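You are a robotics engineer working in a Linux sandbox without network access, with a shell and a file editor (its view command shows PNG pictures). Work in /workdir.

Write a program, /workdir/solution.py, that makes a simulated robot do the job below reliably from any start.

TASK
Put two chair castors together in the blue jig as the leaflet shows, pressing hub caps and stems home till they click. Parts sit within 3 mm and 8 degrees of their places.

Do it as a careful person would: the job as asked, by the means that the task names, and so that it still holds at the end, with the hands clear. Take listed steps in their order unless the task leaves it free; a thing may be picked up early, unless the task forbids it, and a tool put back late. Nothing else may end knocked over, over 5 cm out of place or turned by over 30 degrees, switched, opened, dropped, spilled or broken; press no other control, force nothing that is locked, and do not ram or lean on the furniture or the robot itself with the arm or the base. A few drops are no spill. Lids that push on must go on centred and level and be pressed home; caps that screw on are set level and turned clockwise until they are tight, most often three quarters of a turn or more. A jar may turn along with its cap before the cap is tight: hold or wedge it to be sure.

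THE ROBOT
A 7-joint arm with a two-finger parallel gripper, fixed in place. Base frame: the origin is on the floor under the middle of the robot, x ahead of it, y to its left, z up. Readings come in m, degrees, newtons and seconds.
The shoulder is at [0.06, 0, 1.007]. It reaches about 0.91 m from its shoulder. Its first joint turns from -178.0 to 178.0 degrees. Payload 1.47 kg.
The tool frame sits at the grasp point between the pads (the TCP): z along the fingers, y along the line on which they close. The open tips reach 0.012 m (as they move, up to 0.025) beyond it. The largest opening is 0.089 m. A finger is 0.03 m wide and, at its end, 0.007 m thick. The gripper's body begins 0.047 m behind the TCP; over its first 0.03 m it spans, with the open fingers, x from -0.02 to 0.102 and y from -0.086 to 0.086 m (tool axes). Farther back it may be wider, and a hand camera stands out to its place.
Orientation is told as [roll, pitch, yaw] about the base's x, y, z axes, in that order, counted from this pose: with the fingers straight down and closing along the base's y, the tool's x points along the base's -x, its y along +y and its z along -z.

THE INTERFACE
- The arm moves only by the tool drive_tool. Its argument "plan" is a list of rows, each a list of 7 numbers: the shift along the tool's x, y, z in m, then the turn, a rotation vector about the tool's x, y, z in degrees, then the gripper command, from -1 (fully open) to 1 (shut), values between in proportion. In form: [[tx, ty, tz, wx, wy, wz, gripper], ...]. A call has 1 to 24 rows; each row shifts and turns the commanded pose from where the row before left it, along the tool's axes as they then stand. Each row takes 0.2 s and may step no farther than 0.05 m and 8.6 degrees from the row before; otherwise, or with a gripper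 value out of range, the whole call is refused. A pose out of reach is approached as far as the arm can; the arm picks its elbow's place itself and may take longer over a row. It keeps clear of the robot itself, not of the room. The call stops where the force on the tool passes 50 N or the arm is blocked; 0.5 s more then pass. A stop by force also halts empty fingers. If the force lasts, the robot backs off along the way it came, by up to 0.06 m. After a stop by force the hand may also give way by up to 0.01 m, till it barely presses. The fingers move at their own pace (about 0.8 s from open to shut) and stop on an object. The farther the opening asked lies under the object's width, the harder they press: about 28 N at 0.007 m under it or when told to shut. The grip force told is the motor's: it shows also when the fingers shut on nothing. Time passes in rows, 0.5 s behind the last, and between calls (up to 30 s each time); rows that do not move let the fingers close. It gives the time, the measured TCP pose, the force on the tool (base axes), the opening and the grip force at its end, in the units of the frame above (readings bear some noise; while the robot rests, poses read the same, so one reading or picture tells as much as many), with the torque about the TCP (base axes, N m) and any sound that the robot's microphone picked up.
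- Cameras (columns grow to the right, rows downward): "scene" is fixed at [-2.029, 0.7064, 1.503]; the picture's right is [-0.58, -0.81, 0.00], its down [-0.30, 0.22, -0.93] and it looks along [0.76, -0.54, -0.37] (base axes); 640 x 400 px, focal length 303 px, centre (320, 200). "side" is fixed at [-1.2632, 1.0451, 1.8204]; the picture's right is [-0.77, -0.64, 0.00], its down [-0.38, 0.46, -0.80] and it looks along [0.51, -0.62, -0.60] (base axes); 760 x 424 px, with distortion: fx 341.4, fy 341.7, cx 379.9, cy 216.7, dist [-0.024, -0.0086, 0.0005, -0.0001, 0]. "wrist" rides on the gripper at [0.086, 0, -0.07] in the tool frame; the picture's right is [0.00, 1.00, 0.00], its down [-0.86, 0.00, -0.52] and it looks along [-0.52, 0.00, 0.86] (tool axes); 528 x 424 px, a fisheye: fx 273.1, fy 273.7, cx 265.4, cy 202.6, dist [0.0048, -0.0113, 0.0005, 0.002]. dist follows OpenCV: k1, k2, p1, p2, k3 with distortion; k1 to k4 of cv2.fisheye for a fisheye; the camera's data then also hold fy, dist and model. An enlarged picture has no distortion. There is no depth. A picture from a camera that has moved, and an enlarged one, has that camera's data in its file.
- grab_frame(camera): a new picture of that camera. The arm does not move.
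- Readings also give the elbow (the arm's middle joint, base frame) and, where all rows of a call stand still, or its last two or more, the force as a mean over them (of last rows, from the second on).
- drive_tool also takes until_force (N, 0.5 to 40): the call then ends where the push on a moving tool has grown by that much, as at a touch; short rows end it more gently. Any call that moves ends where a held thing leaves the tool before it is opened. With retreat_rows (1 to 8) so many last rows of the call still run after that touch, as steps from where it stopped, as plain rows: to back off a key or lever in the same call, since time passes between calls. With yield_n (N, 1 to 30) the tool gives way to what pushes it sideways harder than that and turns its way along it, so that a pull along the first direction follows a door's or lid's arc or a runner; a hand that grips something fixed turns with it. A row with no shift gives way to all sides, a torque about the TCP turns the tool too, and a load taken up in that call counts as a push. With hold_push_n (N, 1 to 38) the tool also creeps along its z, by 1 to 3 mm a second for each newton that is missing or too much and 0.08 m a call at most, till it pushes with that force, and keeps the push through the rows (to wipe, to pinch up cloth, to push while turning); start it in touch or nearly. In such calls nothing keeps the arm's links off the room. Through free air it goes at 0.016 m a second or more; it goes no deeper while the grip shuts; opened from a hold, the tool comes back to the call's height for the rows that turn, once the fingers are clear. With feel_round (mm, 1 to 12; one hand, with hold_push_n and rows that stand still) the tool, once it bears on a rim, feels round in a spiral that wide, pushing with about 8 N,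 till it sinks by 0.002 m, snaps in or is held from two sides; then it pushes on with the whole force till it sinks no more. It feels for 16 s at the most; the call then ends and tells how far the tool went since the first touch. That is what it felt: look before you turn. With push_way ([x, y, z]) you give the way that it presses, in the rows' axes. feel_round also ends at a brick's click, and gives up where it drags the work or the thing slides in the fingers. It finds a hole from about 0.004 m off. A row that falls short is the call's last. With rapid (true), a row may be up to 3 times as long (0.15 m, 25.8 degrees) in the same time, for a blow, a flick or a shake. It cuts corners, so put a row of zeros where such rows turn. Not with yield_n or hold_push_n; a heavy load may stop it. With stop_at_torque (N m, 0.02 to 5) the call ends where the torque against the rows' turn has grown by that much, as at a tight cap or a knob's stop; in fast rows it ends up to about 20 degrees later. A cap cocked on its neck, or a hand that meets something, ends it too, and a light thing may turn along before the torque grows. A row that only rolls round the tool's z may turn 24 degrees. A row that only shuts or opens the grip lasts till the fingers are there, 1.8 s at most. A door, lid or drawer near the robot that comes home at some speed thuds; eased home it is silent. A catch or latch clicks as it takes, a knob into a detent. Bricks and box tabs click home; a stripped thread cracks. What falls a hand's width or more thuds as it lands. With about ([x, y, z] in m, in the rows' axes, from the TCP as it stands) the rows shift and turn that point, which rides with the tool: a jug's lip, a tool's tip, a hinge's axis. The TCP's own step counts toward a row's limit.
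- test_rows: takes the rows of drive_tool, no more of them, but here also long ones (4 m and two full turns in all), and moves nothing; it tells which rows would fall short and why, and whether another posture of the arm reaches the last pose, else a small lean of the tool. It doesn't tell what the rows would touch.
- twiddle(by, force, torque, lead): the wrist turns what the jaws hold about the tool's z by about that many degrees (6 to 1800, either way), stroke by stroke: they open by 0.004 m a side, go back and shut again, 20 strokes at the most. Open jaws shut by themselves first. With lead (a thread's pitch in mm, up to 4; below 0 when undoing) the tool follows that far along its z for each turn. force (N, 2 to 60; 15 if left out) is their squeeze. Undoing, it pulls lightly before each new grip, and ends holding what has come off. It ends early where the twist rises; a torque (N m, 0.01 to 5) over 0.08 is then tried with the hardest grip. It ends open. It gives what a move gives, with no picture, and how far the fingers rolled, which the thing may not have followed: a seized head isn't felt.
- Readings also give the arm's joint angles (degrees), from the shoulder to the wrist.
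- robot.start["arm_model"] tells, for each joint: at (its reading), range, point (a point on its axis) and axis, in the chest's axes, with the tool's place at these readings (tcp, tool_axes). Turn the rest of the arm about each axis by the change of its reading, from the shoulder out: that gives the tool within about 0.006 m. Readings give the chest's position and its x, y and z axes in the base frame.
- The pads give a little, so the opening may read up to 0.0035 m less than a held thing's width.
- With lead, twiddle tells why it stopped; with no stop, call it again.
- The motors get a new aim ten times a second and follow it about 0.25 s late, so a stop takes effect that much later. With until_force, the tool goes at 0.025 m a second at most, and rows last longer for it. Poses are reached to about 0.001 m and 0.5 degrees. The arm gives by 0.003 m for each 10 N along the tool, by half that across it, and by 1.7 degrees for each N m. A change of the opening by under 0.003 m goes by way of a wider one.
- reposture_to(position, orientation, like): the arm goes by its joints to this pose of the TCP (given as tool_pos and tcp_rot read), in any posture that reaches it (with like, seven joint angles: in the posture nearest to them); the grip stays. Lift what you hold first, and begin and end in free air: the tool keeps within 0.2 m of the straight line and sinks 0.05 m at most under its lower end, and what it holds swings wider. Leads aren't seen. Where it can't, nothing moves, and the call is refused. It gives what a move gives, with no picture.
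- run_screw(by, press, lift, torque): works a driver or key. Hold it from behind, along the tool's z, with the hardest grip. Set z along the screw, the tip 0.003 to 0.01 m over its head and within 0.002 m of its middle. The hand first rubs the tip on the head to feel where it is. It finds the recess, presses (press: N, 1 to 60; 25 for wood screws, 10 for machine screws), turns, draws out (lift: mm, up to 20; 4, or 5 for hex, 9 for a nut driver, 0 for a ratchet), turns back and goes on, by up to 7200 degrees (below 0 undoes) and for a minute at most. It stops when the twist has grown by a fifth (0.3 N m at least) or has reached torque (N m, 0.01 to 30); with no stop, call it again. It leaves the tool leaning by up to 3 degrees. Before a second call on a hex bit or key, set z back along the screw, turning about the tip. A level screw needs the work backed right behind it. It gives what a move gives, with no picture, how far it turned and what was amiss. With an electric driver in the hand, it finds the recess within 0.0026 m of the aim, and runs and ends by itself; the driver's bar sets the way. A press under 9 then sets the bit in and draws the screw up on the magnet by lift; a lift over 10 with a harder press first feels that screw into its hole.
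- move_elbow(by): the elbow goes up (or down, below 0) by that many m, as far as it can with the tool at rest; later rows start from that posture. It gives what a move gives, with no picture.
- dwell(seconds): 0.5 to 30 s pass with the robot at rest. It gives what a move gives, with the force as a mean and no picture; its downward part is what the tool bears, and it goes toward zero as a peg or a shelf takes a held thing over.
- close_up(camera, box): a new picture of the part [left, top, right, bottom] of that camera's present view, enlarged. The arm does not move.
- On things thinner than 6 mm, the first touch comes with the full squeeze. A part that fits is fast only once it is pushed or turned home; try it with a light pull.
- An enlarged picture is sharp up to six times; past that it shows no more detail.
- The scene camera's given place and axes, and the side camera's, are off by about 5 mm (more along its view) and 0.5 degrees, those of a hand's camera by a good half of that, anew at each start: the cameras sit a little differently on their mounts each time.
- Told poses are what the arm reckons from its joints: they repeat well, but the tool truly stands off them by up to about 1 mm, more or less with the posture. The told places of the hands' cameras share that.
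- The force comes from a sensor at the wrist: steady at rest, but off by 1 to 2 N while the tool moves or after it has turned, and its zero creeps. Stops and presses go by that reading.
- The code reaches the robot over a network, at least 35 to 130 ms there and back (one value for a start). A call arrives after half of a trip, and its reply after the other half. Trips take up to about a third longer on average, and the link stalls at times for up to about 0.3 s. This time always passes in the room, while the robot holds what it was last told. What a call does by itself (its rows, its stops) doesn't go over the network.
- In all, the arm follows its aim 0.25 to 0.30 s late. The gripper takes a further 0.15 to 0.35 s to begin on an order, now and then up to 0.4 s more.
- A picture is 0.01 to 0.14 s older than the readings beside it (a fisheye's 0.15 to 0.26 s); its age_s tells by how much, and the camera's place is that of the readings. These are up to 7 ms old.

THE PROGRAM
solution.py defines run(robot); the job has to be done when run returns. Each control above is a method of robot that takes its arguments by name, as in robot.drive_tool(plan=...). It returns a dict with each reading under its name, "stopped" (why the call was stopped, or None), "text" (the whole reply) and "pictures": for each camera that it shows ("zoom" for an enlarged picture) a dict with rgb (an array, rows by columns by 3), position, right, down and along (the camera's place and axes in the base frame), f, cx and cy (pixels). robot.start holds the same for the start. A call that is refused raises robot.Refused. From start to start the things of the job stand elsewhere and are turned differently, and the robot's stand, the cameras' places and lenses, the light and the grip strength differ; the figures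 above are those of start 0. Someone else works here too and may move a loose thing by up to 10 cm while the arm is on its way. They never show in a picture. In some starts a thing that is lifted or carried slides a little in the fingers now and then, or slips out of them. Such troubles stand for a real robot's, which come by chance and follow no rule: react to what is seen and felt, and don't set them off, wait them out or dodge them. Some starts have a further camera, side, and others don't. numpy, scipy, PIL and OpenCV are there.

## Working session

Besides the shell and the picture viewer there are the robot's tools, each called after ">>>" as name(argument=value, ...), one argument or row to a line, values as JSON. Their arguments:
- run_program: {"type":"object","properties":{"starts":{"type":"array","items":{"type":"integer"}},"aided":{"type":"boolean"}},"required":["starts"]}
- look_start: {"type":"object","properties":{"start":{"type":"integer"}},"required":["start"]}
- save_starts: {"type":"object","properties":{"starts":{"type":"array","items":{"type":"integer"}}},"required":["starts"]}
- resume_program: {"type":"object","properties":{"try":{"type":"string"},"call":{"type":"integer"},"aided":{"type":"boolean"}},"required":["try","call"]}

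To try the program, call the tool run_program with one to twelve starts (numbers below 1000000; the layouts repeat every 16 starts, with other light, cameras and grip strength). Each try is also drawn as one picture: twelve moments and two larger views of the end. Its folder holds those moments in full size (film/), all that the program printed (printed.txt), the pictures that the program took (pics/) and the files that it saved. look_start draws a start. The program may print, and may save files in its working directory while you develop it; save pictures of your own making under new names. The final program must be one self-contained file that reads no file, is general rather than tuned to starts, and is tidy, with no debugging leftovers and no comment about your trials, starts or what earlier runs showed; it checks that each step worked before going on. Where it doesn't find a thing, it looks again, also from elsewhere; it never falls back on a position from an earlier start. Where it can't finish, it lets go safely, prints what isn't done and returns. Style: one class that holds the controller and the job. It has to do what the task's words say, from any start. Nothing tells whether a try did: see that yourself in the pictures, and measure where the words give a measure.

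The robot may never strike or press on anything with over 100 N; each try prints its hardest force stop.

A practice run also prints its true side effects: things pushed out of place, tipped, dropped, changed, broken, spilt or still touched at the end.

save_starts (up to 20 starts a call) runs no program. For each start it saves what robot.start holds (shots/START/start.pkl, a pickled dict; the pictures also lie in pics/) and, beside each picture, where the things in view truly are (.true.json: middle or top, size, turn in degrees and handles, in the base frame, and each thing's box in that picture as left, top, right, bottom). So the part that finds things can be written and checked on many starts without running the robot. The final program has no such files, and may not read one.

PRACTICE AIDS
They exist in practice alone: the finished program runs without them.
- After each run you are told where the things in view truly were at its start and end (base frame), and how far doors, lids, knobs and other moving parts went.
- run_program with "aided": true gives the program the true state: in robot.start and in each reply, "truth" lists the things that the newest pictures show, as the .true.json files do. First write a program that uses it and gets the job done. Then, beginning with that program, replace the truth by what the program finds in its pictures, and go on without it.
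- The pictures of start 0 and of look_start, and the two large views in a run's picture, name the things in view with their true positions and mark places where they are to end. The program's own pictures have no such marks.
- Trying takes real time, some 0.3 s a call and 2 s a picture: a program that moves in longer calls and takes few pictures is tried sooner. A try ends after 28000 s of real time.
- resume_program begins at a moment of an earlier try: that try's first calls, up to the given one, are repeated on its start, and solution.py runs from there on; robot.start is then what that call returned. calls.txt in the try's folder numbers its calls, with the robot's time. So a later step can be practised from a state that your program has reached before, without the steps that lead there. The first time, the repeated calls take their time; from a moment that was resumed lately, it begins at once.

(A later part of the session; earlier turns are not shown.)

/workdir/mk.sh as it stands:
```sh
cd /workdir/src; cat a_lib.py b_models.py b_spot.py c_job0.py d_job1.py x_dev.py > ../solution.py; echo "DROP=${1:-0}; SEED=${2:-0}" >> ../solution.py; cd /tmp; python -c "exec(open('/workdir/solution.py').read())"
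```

```bash
cd /workdir && cat src/c_job0.py src/x_dev.py
```

```text
class Stuck(Exception):
    """A step that could not be done."""


class Dropped(Exception):
    """The part has left the fingers."""


class CastorJob:
    def __init__(self, robot):
        self.robot = robot
        self.command, self.grip, self.clicked = -1.0, None, False
        self.parts, self.fitted, self.trail = [], [], []
        self.note(robot.start)
        self.lens = robot.start["pictures"]["wrist"]
        told = np.column_stack([self.lens[k] for k in ("right", "down", "along")])
        self.mount = inv(self.tool) @ frame(self.lens["position"], Rotation.from_matrix(told).as_matrix())
        model = robot.start["arm_model"]
        joints, hand_axis = np.array(model["point"]), np.array(model["axis"][6])
        chest = frame(robot.start["chest position"], np.array(robot.start["chest axes"]).T)
        self.shoulder = carry(chest, joints[1])
        self.arm_length = norm(joints[3] - joints[1]) + norm(joints[4] - joints[3])
        hand = np.array(model["tcp"]) - joints[4]
        self.hand_length, self.wrist_offset = hand @ hand_axis, norm(np.cross(hand, hand_axis))

    # ------------------------------------------------------------ arm

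    def note(self, reply):
        self.reply = reply
        self.tool = tool_frame(reply["tool_pos"], reply["tcp_rot"])
        self.gap = reply["finger_gap"] / MM
        self.clicked |= "snap" in str(reply.get("heard"))
        if self.grip:
            self.trail.append(self.tool[:3, 3])
            if self.gap < self.grip.width - 4:
                raise Dropped
        return reply

    def spare_reach(self, pose):
        """How much farther the arm could stretch with the tool at this pose."""
        wrist = pose[:3, 3] - pose[:3, 2] * self.hand_length - self.shoulder
        along = wrist @ pose[:3, 2]
        return self.arm_length - np.hypot(along, norm(wrist - along * pose[:3, 2]) - self.wrist_offset)

    def coordinates(self, pose):
        """Position and angles of a tool pose, the yaw unwound as the last joint needs it."""
        angles = Rotation.from_matrix(pose[:3, :3] @ DOWN).as_euler("xyz", degrees=True)
        outward = heading(pose[:3, 3] - self.shoulder)
        angles[2] = outward - (outward - angles[2]) % 360
        return np.r_[pose[:3, 3], angles]

    def move(self, goal, speed=0.2, settle=0, **options):
        """Drives the tool straight to a pose, easing in and out."""
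        start, end = self.coordinates(self.tool), self.coordinates(goal)
        need = max(norm(end[:3] - start[:3]) / (speed * 0.2), np.abs(end[3:] - start[3:]).sum() / 8)
        count = int(np.ceil(need)) + (2 if need > 1 else 0)
        paces = np.minimum(np.minimum(np.arange(count), np.arange(count)[::-1]) + 1, 3)
        while count and need * paces.max() > paces.sum():
            paces = np.insert(paces, len(paces) // 2, paces.max())
        rows, last = [], self.tool
        for share in np.cumsum(paces) / paces.sum():
            step = inv(last) @ tool_frame(*np.split(start + share * (end - start), 2))
            way, swing = np.round(step[:3, 3], 3), np.round(rotation_vector(step[:3, :3]) * 2) / 2
            rows.append([*map(float, way), *map(float, swing), self.command])
            last = last @ frame(way, turn(swing))
        rows += [[0.0] * 6 + [self.command]] * settle
        if not np.any(np.array(rows).reshape(-1, 7)[:, :6]) and not settle:
            return self.reply
        for first in range(0, len(rows), 24):
            if self.note(self.robot.drive_tool(plan=rows[first:first + 24], **options))["stopped"]:
                break
        return self.reply

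    # ------------------------------------------------------------ camera

    def wide_view(self):
        return make_view(self.robot.grab_frame(camera="wrist")["pictures"]["wrist"],
                         self.tool @ self.mount)

    def zoom(self, point, radius):
        """An enlarged picture of what lies within radius of a point."""
        lens = make_view(self.lens, self.tool @ self.mount)
        size = np.array(lens.rgb.shape[1::-1])
        half = np.clip(lens.focal[0] * np.arctan(radius / norm(point - lens.pose[:3, 3])),
                       size[0] / 12, size[1] / 2)
        middle = np.clip(project(lens, point), half, size - half)
        reply = self.robot.close_up(camera="wrist", box=[int(x) for x in (*(middle - half), *(middle + half))])
        return make_view(reply["pictures"]["zoom"], self.tool @ self.mount)

    def vantage(self, point, distance, yaw, above_middle=18):
        """A tool pose from which the camera sees a point clear of the fingers, leaning if it must."""
        sight = self.mount[:3, :3] @ turn(X * above_middle) @ Z
        for lean in range(0, 60, 5):
            axes = turn(unit(np.cross(point - self.shoulder, Z)) * lean) @ turn(Z * yaw) @ DOWN
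            pose = frame(point - axes @ (sight * distance + self.mount[:3, 3]), axes)
            if self.spare_reach(pose) > 0.025:
                break
        return pose

    # ------------------------------------------------------------ the jig

    def sight_jig(self, view):
        """The pose that the jig would have if it were the largest blue patch in a wide view."""
        colour = log_colour(view, 1.0)
        blueness = colour[..., 2] - colour[..., 1]
        blue = (blueness > np.median(blueness[-30:, 200:330]) + 0.27).astype(np.float32)
        rays = grid(1.6, 0.008) - Z
        seen = sample(blue, project(view, view.pose[:3, 3] + rays)) > 0.5
        seen &= rays @ view.pose[:3, 2] > 0.45 * norm(rays, axis=1)
        mask = seen.reshape(int(np.sqrt(len(rays))), -1).astype(np.uint8)
        count, labels, stats, _ = cv2.connectedComponentsWithStats(
            cv2.morphologyEx(mask, cv2.MORPH_OPEN, np.ones((11, 11))))
        if count < 2:
            return None
        patch = rays[labels.ravel() == 1 + stats[1:, cv2.CC_STAT_AREA].argmax(), :2]
        middle, sides, yaw = cv2.minAreaRect(patch.astype(np.float32))
        origin = view.pose[:3, 3] + np.r_[middle, -1] * 2 * JIG[0].half[0] / (max(sides) + 0.008)
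        pose = frame(origin, turn(Z * (yaw + 90 * (sides[1] > sides[0]))))
        return pose if pose[:3, 1] @ (origin - self.shoulder) > 0 else pose @ spin(Z, 180)

    def match_jig(self, view, pose, reach):
        poses = [frame(pose[:3, 3] + unit(pose[:3, 3] - view.pose[:3, 3]) * deeper, pose[:3, :3]) @ spin(Z, yaw)
                 for deeper in (-reach, 0, reach) for yaw in (-1.5, 0, 1.5)]
        return refine(view, JIG, search(view, JIG, poses, reach), [9, 9, 9, 0, 0, 3], reaches=(10, 6, 4, 2.5, 2))

    def find_jig(self):
        """Comes over the jig at the height that the arm started from, looking round if need be."""
        height = self.tool[2, 3]
        sweeps = [frame(self.shoulder) @ spin(Z, a) @ frame(-self.shoulder) @ self.tool for a in (-35, 35, -70, 70)]
        for attempt in range(10):
            view = self.wide_view()
            pose = self.sight_jig(view)
            if pose is None or attempt % 3 == 2:
                self.move(sweeps[attempt % 4], settle=2)
                continue
            if attempt:
                self.jig, quality = self.match_jig(self.zoom(pose[:3, 3], 0.15), pose, 0.012)
                if quality > 0.45:
                    return
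            ray = pose[:3, 3] - view.pose[:3, 3]
            goal = self.vantage(view.pose[:3, 3] + ray * min(1, 0.36 / -ray[2]), min(-ray[2], 0.36),
                                heading(pose[:3, 0]) - 90)
            goal[2, 3] = height
            self.move(goal, settle=2)
        raise Stuck("the jig was not found")

    def calibrate(self):
        """Finds how the camera really sits, from the finger pads and from the jig seen from three sides."""
        self.yaw = heading(self.jig[:3, 0]) - 90
        views = []
        for along, aside, span in ((-0.12, -45, 0.25), (0.12, 45, 0.25), (0, 0, 0.19)):
            self.move(self.vantage(carry(self.jig, X * along), span, self.yaw + aside), settle=2)
            views += [self.zoom(carry(self.jig, X * x), 0.075) for x in (-0.065, 0.065)]

        def term(view, solids, pose=None):
            """The first six unknowns move the camera on its mount, the last six move the jig."""
            def place(step):
                camera = view.pose @ nudged(np.eye(4), step[:6])
                return view.pose @ inv(camera) @ (nudged(self.jig, step[6:]) if pose is None else pose)
            return view, solids, (), place

        shifts = (grid(6 * MM, 0.4 * MM)[:, None] + np.arange(-6, 6.1, 0.4)[:, None] * Z * MM).reshape(-1, 3)
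        pads, scores = [], 0
        for pad in (pad_face(self.gap, side) for side in (-1, 1)):
            view = self.zoom(carry(self.tool, pad[0].pose[:3, 3]), 0.03)
            points, tangents = model_edges(view, pad, self.tool, spacing=4 * MM)
            scores += edge_score(view, carry(self.tool, points), tangents @ self.tool[:3, :3].T, shifts, 2.0)
            pads.append(term(view, pad, self.tool))
        slack = [3, 3, 3, 0.3, 0.3, 0.3, 9, 9, 9, 0.05, 0.05, 1]
        step = np.r_[-shifts[scores.argmax()] @ view.pose[:3, :3] / MM, np.zeros(9)]
        step, _ = fit_edges(pads, slack, (6, 4, 3, 2), step)
        marks = [term(view, MARKS) for view in views]
        step[6:9] = np.median([(search(view, MARKS, [place(step)], 8 * MM) - place(step))[:3, 3]
                               for view, _, _, place in marks], axis=0) / MM
        step, qualities = fit_edges(pads + marks, slack, (10, 8, 6, 4, 3, 2, 2), step)
        log(step, np.round(qualities, 2))
        self.mount, jig = self.mount @ nudged(np.eye(4), step[:6]), nudged(self.jig, step[6:])
        for view in views:
            view.pose = view.pose @ nudged(np.eye(4), step[:6])
        step, _ = fit_edges([(view, MARKS, (), lambda s: nudged(jig, s)) for view in views[-2:]],
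                            [1, 1, 1, 0, 0, 0.1], (3, 2, 2))
        self.jig = nudged(jig, step)
        self.table = self.jig[2, 3] - JIG_HEIGHT * MM


import pickle, time, traceback
np.set_printoptions(precision=1,suppress=True,linewidth=200)
_log=open('log.txt','w')
def log(*a): print(*a,file=_log,flush=True)
class Spy:
    def __init__(s,robot):
        s.robot=robot; s.start=robot.start; s.Refused=robot.Refused; s.n=0; s.f=open('spy.txt','w')
    def __getattr__(s,name):
        def call(**k):
            r=getattr(s.robot,name)(**k); s.n+=1
            if 'tool_pos' in r:
                opt={a:b for a,b in k.items() if a!='plan'}
                print(s.n,name,len(k.get('plan',[])),opt,'t',r['t'],r['tool_pos'],r['tcp_rot'],'F',r['wrist_force'],'gap',r['finger_gap'],r.get('heard',''),(r['stopped'] or '')[:70],file=s.f,flush=True)
                if r.get('heard','snap')!='snap' or (r['stopped'] and not opt): log('      !',s.n,(r['stopped'] or '')[:70],r.get('heard',''))
            return r
        return call
class Dev(CastorJob):
    kept=[]; DROP=0; drop_now=False
    def keep(s,tag,view,kind,pose,screens):
        v=SimpleNamespace(**vars(view)); v.maps={}
        s.kept.append((tag,v,kind.name,pose,s.tool,s.gap,s.robot.n))
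    def look_down(s,*a):
        v=super().look_down(*a)
        if a[1]>0.25: s.keep('look',v,KINDS['cap'],np.eye(4),())
        return v
    def try_step(s,step):
        log('  call',s.robot.n)
        s.states.append((s.robot.n,s.jig,s.mount,s.grey,[(p.kind.name,p.pose,p.merit) for p in s.parts],[(p.kind.name,p.pose) for p in s.fitted]))
        return super().try_step(step)
    def insert(s,step):
        if not hasattr(step,'tested') and s.rng.random()<s.DROP:
            step.tested=True
            up=s.hovering(s.tool); goal=s.hovering(s.aligned(step.pose@shift(y=-23*(step.kind.name=='stem')))); share=s.rng.uniform(-0.3,1.1)
            if share<0: s.move(shift(z=share*150)@up,0.12); s.grip=None; s.set_gap(s.gap+10)
            else:
                s.move(up,0.12); a,b=s.coordinates(up),s.coordinates(goal)
                d=0.06/norm(b[:3]-a[:3]); at=lambda f: tool_frame(*np.split(a+np.clip(f,0,1)*(b-a),2))
                s.move(at(share-d),0.12); s.grip=None; s.command=grip_command(s.gap+12); s.move(at(share+d),0.12)
            s.trail.append(s.tool[:3,3]); log('   test drop %.2f'%share); raise Dropped
        step.tested=True
        return super().insert(step)
def run(robot):
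    j=Dev(Spy(robot)); j.states=[]; t=time.time(); j.rng=np.random.default_rng(int(robot.start['pictures']['wrist']['rgb'].sum())+SEED); j.DROP=DROP
    try: j.work(); print('done',[st.tries for st in j.steps])
    except Exception as e: log(traceback.format_exc()); print('FAILED',repr(e))
    log('real %.0f cpu %.0f'%(time.time()-t,time.process_time()))
    pickle.dump(dict(kept=j.kept,states=j.states),open('log.pkl','wb'))
```

```bash
cd /workdir && sed -n 1,330p src/d_job1.py
```

```text
    # ------------------------------------------------------------ finding the parts

    def screens(self):
        """What may hide a part from the camera."""
        return [solid for part in self.fitted for solid in placed(part.kind.solids, part.pose)] + [
            *placed(JIG[:1], shift(z=-4.5) @ self.jig), *placed(fingers(self.gap), self.tool),
            *[solid for station in STATIONS for solid in placed(STATION[:3], self.jig @ station)]]

    def loose(self, kind):
        return [part for part in self.parts if part.kind is kind]

    def needed(self, kind):
        return sum(step.kind is kind for step in self.steps if step not in self.fitted)

    def forget(self, part):
        self.parts = [other for other in self.parts if other is not part]

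    def look_down(self, point, distance, radius):
        self.command = -1.0
        self.travel(self.vantage(point, distance, self.yaw), settle=3)
        return self.zoom(point, radius)

    def is_fitted(self, view, part):
        """Whether a sighting is only of a part that is in the jig already."""
        return any(norm(np.subtract(*project(view, [middle_of(step), middle_of(part)]))) * pixel_size(view, middle_of(part))
                   < 0.012 for step in self.fitted if step.kind is part.kind)

    def scan(self, point, distance, radius):
        """Looks down on a point of the table and renews what is known of the parts round it."""
        view = self.look_down(point, distance, radius)
        margin = 0.03 / pixel_size(view, point)
        self.parts = [part for part in self.parts if not in_picture(view, project(view, middle_of(part)), margin)
                      or likeness(view, part.kind, part.pose, 2.0) > 0.2]
        sightings = [part for kind in KINDS.values() if self.needed(kind)
                     for part in spot(view, kind, kind.laid_out, self.table, self.grey)
                     if part.merit > 0.55 and not self.is_fitted(view, part)]
        for new in sorted(sightings, key=lambda part: -part.merit):
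            if all(part.merit < new.merit for part in self.parts if apart(part, new) < 0.024):
                self.parts = [part for part in self.parts if apart(part, new) >= 0.024] + [new]
        return view

    def tiles(self):
        return carry(self.jig, [(x, y, -JIG_HEIGHT * MM) for x, y in (
            (-0.1, 0.01), (-0.3, 0.01), (-0.3, -0.17), (-0.1, -0.17),
            (0.1, -0.17), (0.3, -0.17), (0.3, 0.01), (0.1, 0.01))])

    def survey(self):
        """Finds the parts round the jig, and the room between them."""
        self.clutter = np.vstack([off_colour(self.scan(point, 0.34, 0.14), self.table, self.grey)
                                  for point in self.tiles()])
        spread = carry(inv(self.jig), [self.jig[:3, 3]] + [middle_of(part) for part in self.parts])
        self.area = spread.min(0)[:2], spread.max(0)[:2]
        log("survey", sorted((part.kind.name, round(float(part.merit), 2)) for part in self.parts))

    def settled(self, kind, pose):
        """A pose tidied of what pictures cannot tell: the turn about a part's own axis, a slight tilt,
        and a slight miss of the surface that it must rest on."""
        if kind.two_sided and pose[2, 2] < 0:
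            pose = pose @ frame(kind.middle) @ spin(X, 180) @ frame(-kind.middle)
        k = kind.axes[-1]
        axis, level = pose[:3, k], [Y, Z][k - 1]
        if abs(angle_between(axis, Z) - angle_between(level, Z)) < 3:
            axes = turn(Z * (heading(self.jig[:3, 0]) if kind.round else heading(pose[:3, 1]) - 90))
        elif len(kind.axes) == 1:
            x = unit(np.cross(axis, Z))
            axes = np.column_stack([x, axis, np.cross(x, axis)] if k == 1 else [x, np.cross(axis, x), axis])
        else:
            axes = pose[:3, :3]
        pose = frame(carry(pose, kind.middle) - axes @ kind.middle, axes)
        miss = min(self.table + kind.levels - kind.lowest(pose), key=abs)
        return frame(Z * miss * (abs(miss) < 2.5 * MM)) @ pose

    def confirm(self, part, view, reach=5 * MM):
        """Corrects where on the table a part lies, by one close picture; tells whether it is there."""
        solids, screens = part.kind.solids, self.screens()
        part.pose, quality = refine(view, solids, search(view, solids, [part.pose], reach, screens),
                                    [2, 2, 0, 0, 0, 0 if part.kind.round else 2], screens)
        log("   confirm", part.kind.name, carry(inv(self.jig), part.pose[:3, 3]) / MM, "q %.2f" % quality)
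        self.keep("confirm", view, part.kind, part.pose, screens)
        return quality

    def examine(self, part):
        """Measures a part under the camera, from a second side too unless it lies as it was laid out."""
        kind, middle = part.kind, middle_of(part)
        view, screens = self.zoom(middle, 0.055), self.screens()
        pose, quality = refine(view, kind.solids, search(view, kind.solids, [part.pose], 5 * MM, screens),
                               [4, 4, 8, 2, 2, 3], screens, (8, 6, 4, 3, 2))
        part.pose = self.settled(kind, pose)
        plain = kind.turned(part.pose, frame(axes=turn(Z * heading(part.pose[:3, 0])))) < 0.1
        if plain and np.abs(self.table + kind.levels - kind.lowest(part.pose)).min() < 1e-6 and quality > 0.6:
            return self.confirm(part, view, 2 * MM) > 0.5
        floor = max(self.table, kind.lowest(pose))
        guesses = [pose] + [other.pose for other in spot(view, kind, kind.tumbled, floor, self.grey)
                            if apart(other, part) < 0.025][:6]
        inward = np.sign(carry(inv(self.jig), middle)[0] + 1e-9)
        self.travel(self.vantage(middle, 0.23, self.yaw + 75 * inward, above_middle=0), settle=2)
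        views = [view, self.zoom(middle, 0.065)]
        merit, pose = max((self.triangulate(kind, guess, views) for guess in guesses), key=lambda fit: fit[0])
        part.pose, part.merit = self.settled(kind, pose), merit
        log("   examine", kind.name, carry(inv(self.jig), part.pose[:3, 3]) / MM, "merit %.2f tilt %.0f low %.1f first %.2f" % (
            merit, angle_between(part.pose[:3, 2], Z), (kind.lowest(pose) - self.table) / MM, quality))
        for view in views:
            self.keep("examine", view, kind, pose, screens)
        return merit > 0.45

    def triangulate(self, kind, pose, views):
        """The merit and pose of a part fitted to two pictures, from a guess that suits the first."""
        ray, screens = unit(pose[:3, 3] - views[0].pose[:3, 3]), self.screens()
        aside = unit(np.cross(ray, pose[:3, 3] - views[1].pose[:3, 3]))
        pose = search(views[1], kind.solids, [pose], 0.025, screens, (ray, 0.1 * aside))
        for reaches in ((12, 9, 7, 5), (5, 4, 3, 3)):
            step, _ = fit_edges([(view, kind.solids, screens, lambda s: nudged(pose, s)) for view in views],
                                [3, 3, 3, 6, 6, 6], reaches)
            pose = nudged(pose, step)
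        fits = [(view, *refine(view, kind.solids, pose, [0.5, 0.5, 0, 0, 0, 0], screens, (3, 2))) for view in views]
        return np.mean([(likeness(view, kind, fitted, 1.5, screens), quality) for view, fitted, quality in fits]), pose

    def seek(self, kind):
        """Looks for a missing part however it may lie: back along the way it went, then all round."""
        places = []
        for a, b in zip(self.trail[::-1], self.trail[-2::-1] + self.trail[:1]):
            for point in np.linspace(a, b, 12) * [1, 1, 0] + Z * self.table:
                if all(norm(point - place) > 0.11 for place in places):
                    places.append(point)
        for point in [*places, *self.tiles()]:
            view, doubted = self.look_down(point, 0.29, 0.14), list(self.loose(kind))
            for floor in self.table + np.array([4, 18, 34]) * MM:
                for part in spot(view, kind, kind.tumbled, floor, self.grey):
                    if part.merit < 0.5 or self.is_fitted(view, part) or any(apart(part, other) < 0.02 for other in doubted):
                        continue
                    log("   seek", kind.name, carry(inv(self.jig), middle_of(part)) / MM, "merit %.2f" % part.merit)
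                    self.overview = self.look_down(middle_of(part), 0.22, 0.12)
                    if self.examine(part) and all(apart(part, other) > 0.008 for other in self.loose(kind)):
                        self.parts.append(part)
                        return part
                    doubted.append(part)
        return None

    def locate(self, kind):
        """A loose part of a kind, freshly measured, or None if the one looked for has gone."""
        part = self.seek(kind) if len(self.loose(kind)) < self.needed(kind) else None
        if part:
            return part
        if not self.loose(kind):
            raise Stuck(f"no {kind.name} could be found")
        known = max(self.loose(kind), key=lambda part: part.merit + (norm(middle_of(part) - self.last_place) < 0.06))
        self.trail = [middle_of(known)]
        self.overview = self.scan(middle_of(known), 0.22, 0.12)
        for part in self.loose(kind):
            if apart(part, known) < 0.02:
                if self.examine(part):
                    return part
                self.forget(part)
        return None

    # ------------------------------------------------------------ choosing a grip

    def obstacles(self, but=None):
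        return np.vstack([carry(self.jig, JIG_POINTS)] + [carry(part.pose, part.kind.points)
                                                          for part in self.parts + self.fitted if part is not but])

    def surroundings(self, part):
        """Points on all that is near a part."""
        points = off_colour(self.overview, self.table, self.grey)
        off_jig = distance(placed(JIG[:1], self.jig), points) > 4 * MM
        points = points[off_jig & (norm(points - middle_of(part), axis=1) < 0.08)]
        rays = points[:, None] + unit(self.overview.pose[:3, 3] - points)[:, None] * np.arange(-20, 60, 2)[:, None] * MM
        own = distance(placed(part.kind.solids, part.pose), rays).min(1) < 2 * MM
        return np.vstack([self.obstacles(but=part), points[~own]])

    def rate_hand(self, tool, gaps, obstacles):
        """How good a tool pose is for its room, its reach and an easy posture: 5 at best, below -12 if it won't do."""
        tilt = angle_between(tool[:3, 2], -Z)
        spare = min(self.spare_reach(shift(z=z) @ tool) for z in (0, 100)) / MM
        if tilt > 56 or spare < 0:
            return -99
        hand = PALM + [solid for gap in gaps for solid in fingers(gap)]
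        near = carry(inv(tool), obstacles)
        near = near[(np.abs(near) < [0.12, 0.1, 0.14]).all(1)]
        close = np.abs(near[:, 0]) < 0.025
        room = min(distance(hand, near[close]).min(initial=1), distance(PALM, near[~close]).min(initial=1) - 3 * MM) / MM
        over_table = (carry(tool, corners(hand))[:, 2].min() - self.table) / MM
        yaw = self.coordinates(tool)[5]
        wound = abs(heading(tool[:3, 3] - self.shoulder) - 180 - yaw)
        bulk = carry(inv(self.jig) @ tool, corners(PALM))[:, :2]
        overhang = max(0, (np.abs(bulk[:, 0]) - 0.33).max(), (bulk[:, 1] - 0.13).max()) / MM
        return (min(room, 5) + 15 * min(room - 0.6, 0) + 15 * min(over_table - 0.6, 0) + 0.7 * min(spare - 15, 0)
                - 0.15 * tilt - 0.01 * abs((yaw - self.yaw + 180) % 360 - 180) - 0.5 * max(wound - 145, 0)
                - 0.03 * overhang)

    def release_pose(self, kind, tool, floor):
        """A seated tool pose, raised as far as the finger tips need to stay over a floor."""
        tips = carry(inv(self.jig) @ tool, corners(fingers(kind.width)))
        return shift(z=max(0, floor + 1 - tips[:, 2].min() / MM)) @ tool

    def choose_grip(self, part, step, around):
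        """The best way to take a part and set it on its seat, if there is one."""
        kind, best = part.kind, SimpleNamespace(merit=-np.inf)
        there = self.obstacles(but=part)
        there = there[there[:, 2] > self.jig[2, 3] + (step.floor + 0.5) * MM]
        yaws = range(-180, 180, 15) if kind.round else (-90, 90)
        tilts = (0,) if kind.name == "stem" else (0, 6, -6, 12, -12, 18, -18, 24, -24, 30, -30)
        for tilt, (rank, grip) in product(tilts, enumerate(kind.grips)):
            if best.merit > 10 - 0.15 * abs(tilt) - 3 * rank - 1:
                continue
            ends = {yaw: self.rate_hand(self.release_pose(kind, kind.hand_on(step.pose, grip, yaw, tilt), step.floor),
                                        [kind.width, kind.width + 7], there) for yaw in yaws}
            for yaw, margin in product(yaws, (12, 6)):
                end = max(yaws, key=ends.get) if kind.round else yaw
                tool = kind.hand_on(part.pose, grip, yaw, tilt)
                merits = self.rate_hand(tool, [kind.width, kind.width + margin], around), ends[end]
                merit = sum(merits) - 3 * rank - 0.6 * (12 - margin)
                if min(merits) > -12 and merit > best.merit:
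                    best = SimpleNamespace(merit=merit, kind=kind, held=inv(tool) @ part.pose, width=kind.width,
                                           opening=kind.width + margin, note=(rank, yaw, tilt, margin, end),
                                           end=kind.hand_on(step.pose, grip, end, tilt))
        log("   grip %.1f" % best.merit, getattr(best, "note", None))
        return best if best.merit > -np.inf else None

    def free_spots(self):
        """Places on the table with the most room round them."""
        things = carry(inv(self.jig), np.vstack([self.obstacles(), self.clutter]))[:, :2]
        spots = grid(0.3, 0.02)[:, :2]
        spots = spots[((spots > self.area[0] + 0.05) & (spots < self.area[1] - [0.05, 0])).all(1)]
        room = KDTree(things).query(spots)[0]
        spots = carry(self.jig, np.column_stack([spots, np.full(len(spots), -JIG_HEIGHT * MM)]))
        far = np.maximum(norm((spots - self.shoulder)[:, :2], axis=1) - 0.55, 0)
        return spots[np.argsort(0.1 * far - room)[:6]]

    def choose_turn(self, part, around):
        """The best way to take a part that cannot be fitted as it lies, so as to lay it down better."""
        kind, best = part.kind, SimpleNamespace(merit=-np.inf)
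        leans = [turn(Y * y) @ turn(X * x) @ DOWN for x in range(-24, 25, 6) for y in range(-27, 52, 6)
                 if np.hypot(x / 24, y / (27 if y < 0 else 51)) < 1.02]
        for (handle, width), yaw, tilt, margin in product(kind.handles, range(0, 360, 15), range(0, 360, 8), (12, 6)):
            pose = part.pose @ handle @ spin(Z, yaw) @ spin(Y, tilt) @ frame(axes=DOWN)
            if pose[2, 2] > -0.55 or abs(pose[2, 1]) > 0.45:
                continue
            across = np.clip(35 * pose[2, 0], -11, 11)
            depth = np.clip((pose[2, 3] - kind.lowest(part.pose)) / MM - 1 - (15 - abs(across)) * abs(pose[2, 0]), 0, 8)
            tool = pose @ shift(across, 0, min(depth / -pose[2, 2], 8) - finger_tip(width))
            held = inv(tool) @ part.pose
            lean = min(leans, key=lambda axes: -(axes @ held[:3, :3])[2, 2])
            gain = angle_between(part.pose[:3, 2], Z) - angle_between(lean @ held[:3, 2], Z)
            rating = self.rate_hand(tool, [width, width + margin], around)
            merit = rating + 0.4 * gain - 0.6 * (12 - margin) - 20 * abs(pose[2, 1]) + 3 * min(depth / -pose[2, 2] - 3.5, 0)
            if rating > -14 and merit > best.merit:
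                best = SimpleNamespace(merit=merit, kind=kind, held=held, width=width, opening=width + margin, lean=lean,
                                       note=(yaw, tilt, round(gain), round(angle_between(tool[:3, 2], -Z)), round(depth, 1)))
        log("   turn %.1f" % best.merit, getattr(best, "note", None))
        if best.merit == -np.inf:
            raise Stuck(f"there is no room to grip the {kind.name}")
        return best

    # ------------------------------------------------------------ handling

    def set_gap(self, gap):
        self.command = grip_command(gap)
        self.note(self.robot.drive_tool(plan=[[0.0] * 6 + [self.command]]))

    def underside(self, tool):
        """The height of the lowest point of the hand and of what it holds."""
        hand = carry(tool, corners(PALM + fingers(18) + fingers(self.gap)))[:, 2].min()
        return min(hand, self.grip.kind.lowest(tool @ self.grip.held)) if self.grip else hand

    def hovering(self, tool):
        """A tool pose raised till it clears the parts and the jig."""
        return frame(Z * max(0, self.table + 0.088 - self.underside(tool))) @ tool

    def travel(self, goal, settle=0):
        """Goes up, over and down to a pose."""
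        speed = 0.12 if self.grip else 0.2
        for pose in (self.hovering(self.tool), self.hovering(goal)):
            self.move(pose, speed)
        self.move(goal, speed, settle)

    def take(self, part, grip):
        """Grips and lifts a part; tells whether that worked."""
        self.last_place = middle_of(part)
        self.trail = [self.last_place]
        self.command = grip_command(80)
        self.travel(self.hovering(part.pose @ inv(grip.held)), settle=2)
        if self.confirm(part, self.zoom(middle_of(part), 0.055)) < 0.3:
            return False
        tool = part.pose @ inv(grip.held)
        self.set_gap(grip.opening)
        self.move(shift(z=40) @ tool, speed=0.1)
        self.move(tool, speed=0.025, until_force=5)
        miss = (inv(tool) @ self.tool)[:3, 3] / MM
        if norm(miss) < 3:
            self.set_gap(0)
        log("   take: miss", miss, "gap %.1f" % self.gap, self.reply["wrist_force"])
        if norm(miss) >= 3 or abs(self.gap - grip.width) > 3:
            self.set_gap(grip.opening)
            self.move(self.hovering(self.tool), speed=0.1)
            return False
        grip.held = shift(-miss[0], 0, -miss[2]) @ grip.held
        self.grip = grip
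        self.forget(part)
        self.move(shift(z=15) @ self.tool, speed=0.04)
        return True

    def release(self):
        """Opens the fingers a little and draws them up."""
        self.grip = None
        self.set_gap(self.gap + 7)
        self.move(self.hovering(self.tool), speed=0.08)

    def lay_down(self, lean):
        """Sets the held part down on a free place, with the tool's axes leaning as given."""
        grip, around = self.grip, np.vstack([self.obstacles(), self.clutter])

        def tool_at(spot, yaw):
            tool = frame(axes=turn(Z * yaw) @ lean)
            tool = frame(spot - carry(tool @ grip.held, grip.kind.middle)) @ tool
            return frame(Z * (self.table + 1 * MM - self.underside(tool))) @ tool

        def merit(tool):
            top_toward_robot = (tool @ grip.held)[:2, 2] @ unit(self.shoulder - tool[:3, 3])[:2]
            return self.rate_hand(tool, [grip.width, grip.opening], around) + 4 * top_toward_robot

        tool = max((tool_at(spot, yaw) for spot in self.free_spots() for yaw in range(0, 360, 20)), key=merit)
        log("   lay down", carry(inv(self.jig), tool[:3, 3]) / MM, "merit %.1f" % merit(tool))
        self.travel(self.hovering(tool))
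        self.move(shift(z=25) @ tool, speed=0.08)
        self.move(shift(z=-1) @ tool, speed=0.015, until_force=4)
        self.release()

    def check_hold(self):
```

```bash
cd /workdir && sed -n '331,$p' src/d_job1.py
```

```text
        """Measures how the part sits in the fingers."""
        grip, kind = self.grip, self.grip.kind
        pose, screens = self.tool @ grip.held, placed(fingers(self.gap), self.tool)
        view = self.zoom(carry(pose, kind.middle), 0.05)
        pivot = self.tool @ shift(z=finger_tip(self.gap) - 5)
        fits = []
        for swing in (0, 12, -12, 24, -24):
            guess = pivot @ spin(Y, swing) @ inv(pivot) @ pose
            guess = inv(self.tool) @ search(view, kind.solids, [guess], 0.012, screens, (Z, 0.3 * np.cross(Z, self.tool[:3, 1])))
            step, (quality,) = fit_edges([(view, kind.solids, screens, lambda s: self.tool @ nudged(guess, s))],
                                         [2, 0.4, 2, 0.5, 3, 1], (10, 8, 6, 4, 3, 2))
            fits.append((quality, nudged(guess, step)))
            if quality > 0.6:
                break
        quality, held = max(fits, key=lambda fit: fit[0])
        log("   hold", (held - grip.held)[:3, 3] / MM, rotation_vector(held[:3, :3] @ grip.held[:3, :3].T), "q %.2f gap %.1f" % (quality, self.gap))
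        self.keep("hold", view, kind, self.tool @ held, screens)
        if quality > 0.4:
            grip.held = held

    def aligned(self, seat):
        """The tool pose that puts the held part on a seat."""
        grip, axes = self.grip, self.grip.end[:3, :3] @ self.grip.held[:3, :3]
        swing = Rotation.align_vectors(seat[:3, grip.kind.axes].T, axes[:, grip.kind.axes].T)[0]
        return frame(seat[:3, 3], swing.as_matrix() @ axes) @ inv(grip.held)

    def insert(self, step):
        """Brings the held part over its pocket or axle, or before its socket, and feels it in."""
        kind = step.kind
        if kind.name == "stem":
            out, across, depth = -self.jig[:3, 1], (self.jig[:3, 0], Z), 18
        else:
            out, across = Z, self.jig[:3, :2].T
            depth = 4 if kind.name == "axle" else 54 - (step.pose[2, 3] - self.jig[2, 3]) / MM
        for aside in np.array([(0, 0), (0, 0), (2, 0), (-2, 0), (0, 2), (0, -2)]) @ across * MM:
            seat = frame(aside) @ step.pose
            before = frame(out * (depth + 5) * MM) @ seat
            self.travel(self.hovering(self.aligned(before)), settle=2)
            self.check_hold()
            self.move(shift(z=8) @ self.aligned(before), speed=0.08)
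            self.move(self.aligned(before), speed=0.02, until_force=5)
            goal = self.aligned(seat)
            self.move(goal if kind.name == "stem" else self.release_pose(kind, goal, step.floor), speed=0.01, until_force=6)
            left = (self.tool - goal)[:3, 3] @ out / MM
            if left > depth - 6 and self.reply["stopped"] or kind.name == "stem" and not self.clicked:
                self.check_hold()
                left = (self.tool - self.aligned(seat))[:3, 3] @ out / MM
            log("   insert: left %.1f of %.1f" % (left, depth), self.reply["wrist_force"], bool(self.reply["stopped"]), self.clicked)
            if left < depth - min(4, 0.55 * depth) or self.clicked:
                return True
            self.move(frame(out * 8 * MM) @ self.tool, speed=0.03)
        return False

    def press(self, way, start):
        """Presses on from a pose in touch until the part clicks."""
        for further in (3, 6, 9, 12, 15):
            if self.clicked or np.array(self.reply["wrist_force"]) @ -way > 35:
                break
            self.move(frame(way * 3 * MM) @ self.tool, speed=0.01, until_force=30)
            log("   press", further, (self.tool - start)[:3, 3] / MM, self.reply["wrist_force"], self.clicked)

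    def press_down(self, point):
        """Presses on a point with the shut finger tips."""
        def pose(tilt):
            return (frame(point) @ spin(Z, self.yaw) @ spin(Y, tilt) @ frame(axes=DOWN)
                    @ shift(12 * bool(tilt), 0, -finger_tip(0)))
        tool = pose(next((tilt for tilt in (0, 6, 12) if self.spare_reach(shift(z=60) @ pose(tilt)) > 0.01), 18))
        self.set_gap(0)
        self.travel(shift(z=14) @ tool)
        self.move(tool, speed=0.01, until_force=5)
        self.press(-Z, tool)
        self.move(self.hovering(self.tool), speed=0.08)

    def inspect(self, step):
        """Tells whether a picture shows a step's part on its seat."""
        kind = step.kind
        view = self.look_down(middle_of(step), 0.19, 0.055)
        screens = [solid for solid in self.screens() if distance([solid], middle_of(step)[None])[0] > 1 * MM or solid.profile is None]
        pose, quality = refine(view, kind.solids, step.pose, [2, 2, 2, 1, 1, 2], screens, (10, 8, 6, 4, 3, 2))
        miss = (inv(step.pose) @ pose)[:3, 3] / MM
        log("   inspect", miss, "%.1f q %.2f" % (kind.turned(pose, step.pose), quality))
        self.keep("inspect", view, kind, pose, screens)
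        return quality > 0.5 and norm(miss) < 2.5 and kind.turned(pose, step.pose) < 5

    def keep(self, *things):
        pass

    # ------------------------------------------------------------ the job

    def prepare(self):
        self.find_jig()
        self.calibrate()
        self.grey = np.median(log_colour(self.wide_view(), 1.0)[-30:, 200:330], axis=(0, 1))
        self.last_place = self.jig[:3, 3]
        self.steps = [Step(KINDS[name], self.jig @ station @ seat, floor) for name, seat, floor in STEPS for station in STATIONS]
        self.survey()

    def try_step(self, step):
        """One try at a step; tells whether its part is then in place."""
        part = self.locate(step.kind)
        if part is None:
            return False
        around = self.surroundings(part)
        grip = self.choose_grip(part, step, around)
        if grip is None:
            grip = self.choose_turn(part, around)
            if self.take(part, grip):
                self.lay_down(grip.lean)
            return False
        self.clicked = False
        if not self.take(part, grip):
            return False
        if not self.insert(step):
            self.lay_down(turn(Z * -heading(self.tool[:3, 1])) @ self.tool[:3, :3])
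            return False
        if step.kind.name == "stem":
            self.press(self.jig[:3, 1], self.tool)
        self.release()
        if step.kind.name == "cap" and not self.clicked:
            self.press_down(carry(step.pose, Z * 12 * MM))
        return self.inspect(step)

    def work(self):
        self.prepare()
        while len(self.fitted) < len(self.steps):
            step = next(step for step in self.steps if step not in self.fitted)
            step.tries += 1
            log(step.kind.name, step.tries, "t=%.0f" % self.reply["t"])
            if step.tries > 8:
                raise Stuck(f"the {step.kind.name} would not go in")
            try:
                if self.try_step(step):
                    self.fitted.append(step)
            except Dropped:
                log("   DROPPED", carry(inv(self.jig), self.tool[:3, 3]) / MM, "gap %.1f" % self.gap)
                self.grip = None
                self.robot.dwell(seconds=1.0)


class Step:
    def __init__(self, kind, pose, floor):
        self.kind, self.pose, self.floor, self.tries = kind, pose, floor, 0
```

```bash
cd /workdir && bash mk.sh 0 0 && ls runs | tail -12 && cat dev/env.py && cat /tmp/g.py
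```

```text
011_start15
011_start8
011_start9
012_start13
013_start0
013_start1
013_start2
013_start3
013_start4
013_start5
013_start6
013_start7
import sys,os; sys.path.insert(0,'/workdir/dev')
from tools import *
import tools
sheet=tools.grid
for _f in os.environ.get('SRC','a_lib.py b_models.py b_spot.py c_job0.py+d_job1.py').split(): exec(compile(''.join(open('/workdir/src/'+_g).read() for _g in _f.split('+')),_f,'exec'))
M=SimpleNamespace(model_edges=model_edges,project=project,carry=carry)
def ov(view,items,scale=1.0,gain=1.3,text=None,screens=(),spacing=None): return overlay(M,view,items,scale,float(gain),text,screens,spacing)
log=print
exec(open('/workdir/dev/env.py').read()); exec(open('/workdir/dev/data.py').read())
np.set_printoptions(precision=1)
for s in eval(sys.argv[1]):
    d=gathered(s); st=pickle.load(open(f'shots/{s}/start.pkl','rb'))
    j=CastorJob(SimpleNamespace(start=st)); j.jig=d['jig']; j.table=j.jig[2,3]-0.016; j.yaw=heading(j.jig[:3,0])-90
    j.grey=np.median(log_colour(d['tiles'][0][2],1)[-30:,200:330],axis=(0,1))
    j.steps=[Step(KINDS[name], j.jig @ station @ seat, floor) for name, seat, floor in STEPS for station in STATIONS]
    j.look_down=lambda p,*a: min((t[1] for t in d['tiles']),key=lambda v:norm((v.pose[:3,3]-p-V*0.07)[:2]))
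    t=time.time(); out=[]; log=lambda *a: out.append(a)
    j.survey(); T=truth(s)
    miss=[(k,t) for k,p,t in T if not any(q.kind.name==k and norm((q.pose-p)[:2,3])<0.004 for q in j.parts)]
    print('start',s,len(j.parts),'missed',miss,'%.0fs'%(time.time()-t),end=' '); t=time.time()
    for step in j.steps:
        if not j.loose(step.kind): continue
        part=j.loose(step.kind)[0]; part.pose=j.settled(part.kind,part.pose)
        j.overview=j.look_down(middle_of(part))
        g=j.choose_grip(part,step,j.surroundings(part))
        if g is None or g.merit<2: print(step.kind.name,out[-1],end='; ')
        j.forget(part); j.fitted.append(step)
    print('%.0fs'%(time.time()-t),carry(inv(j.jig),j.free_spots()[0])*1000)
```

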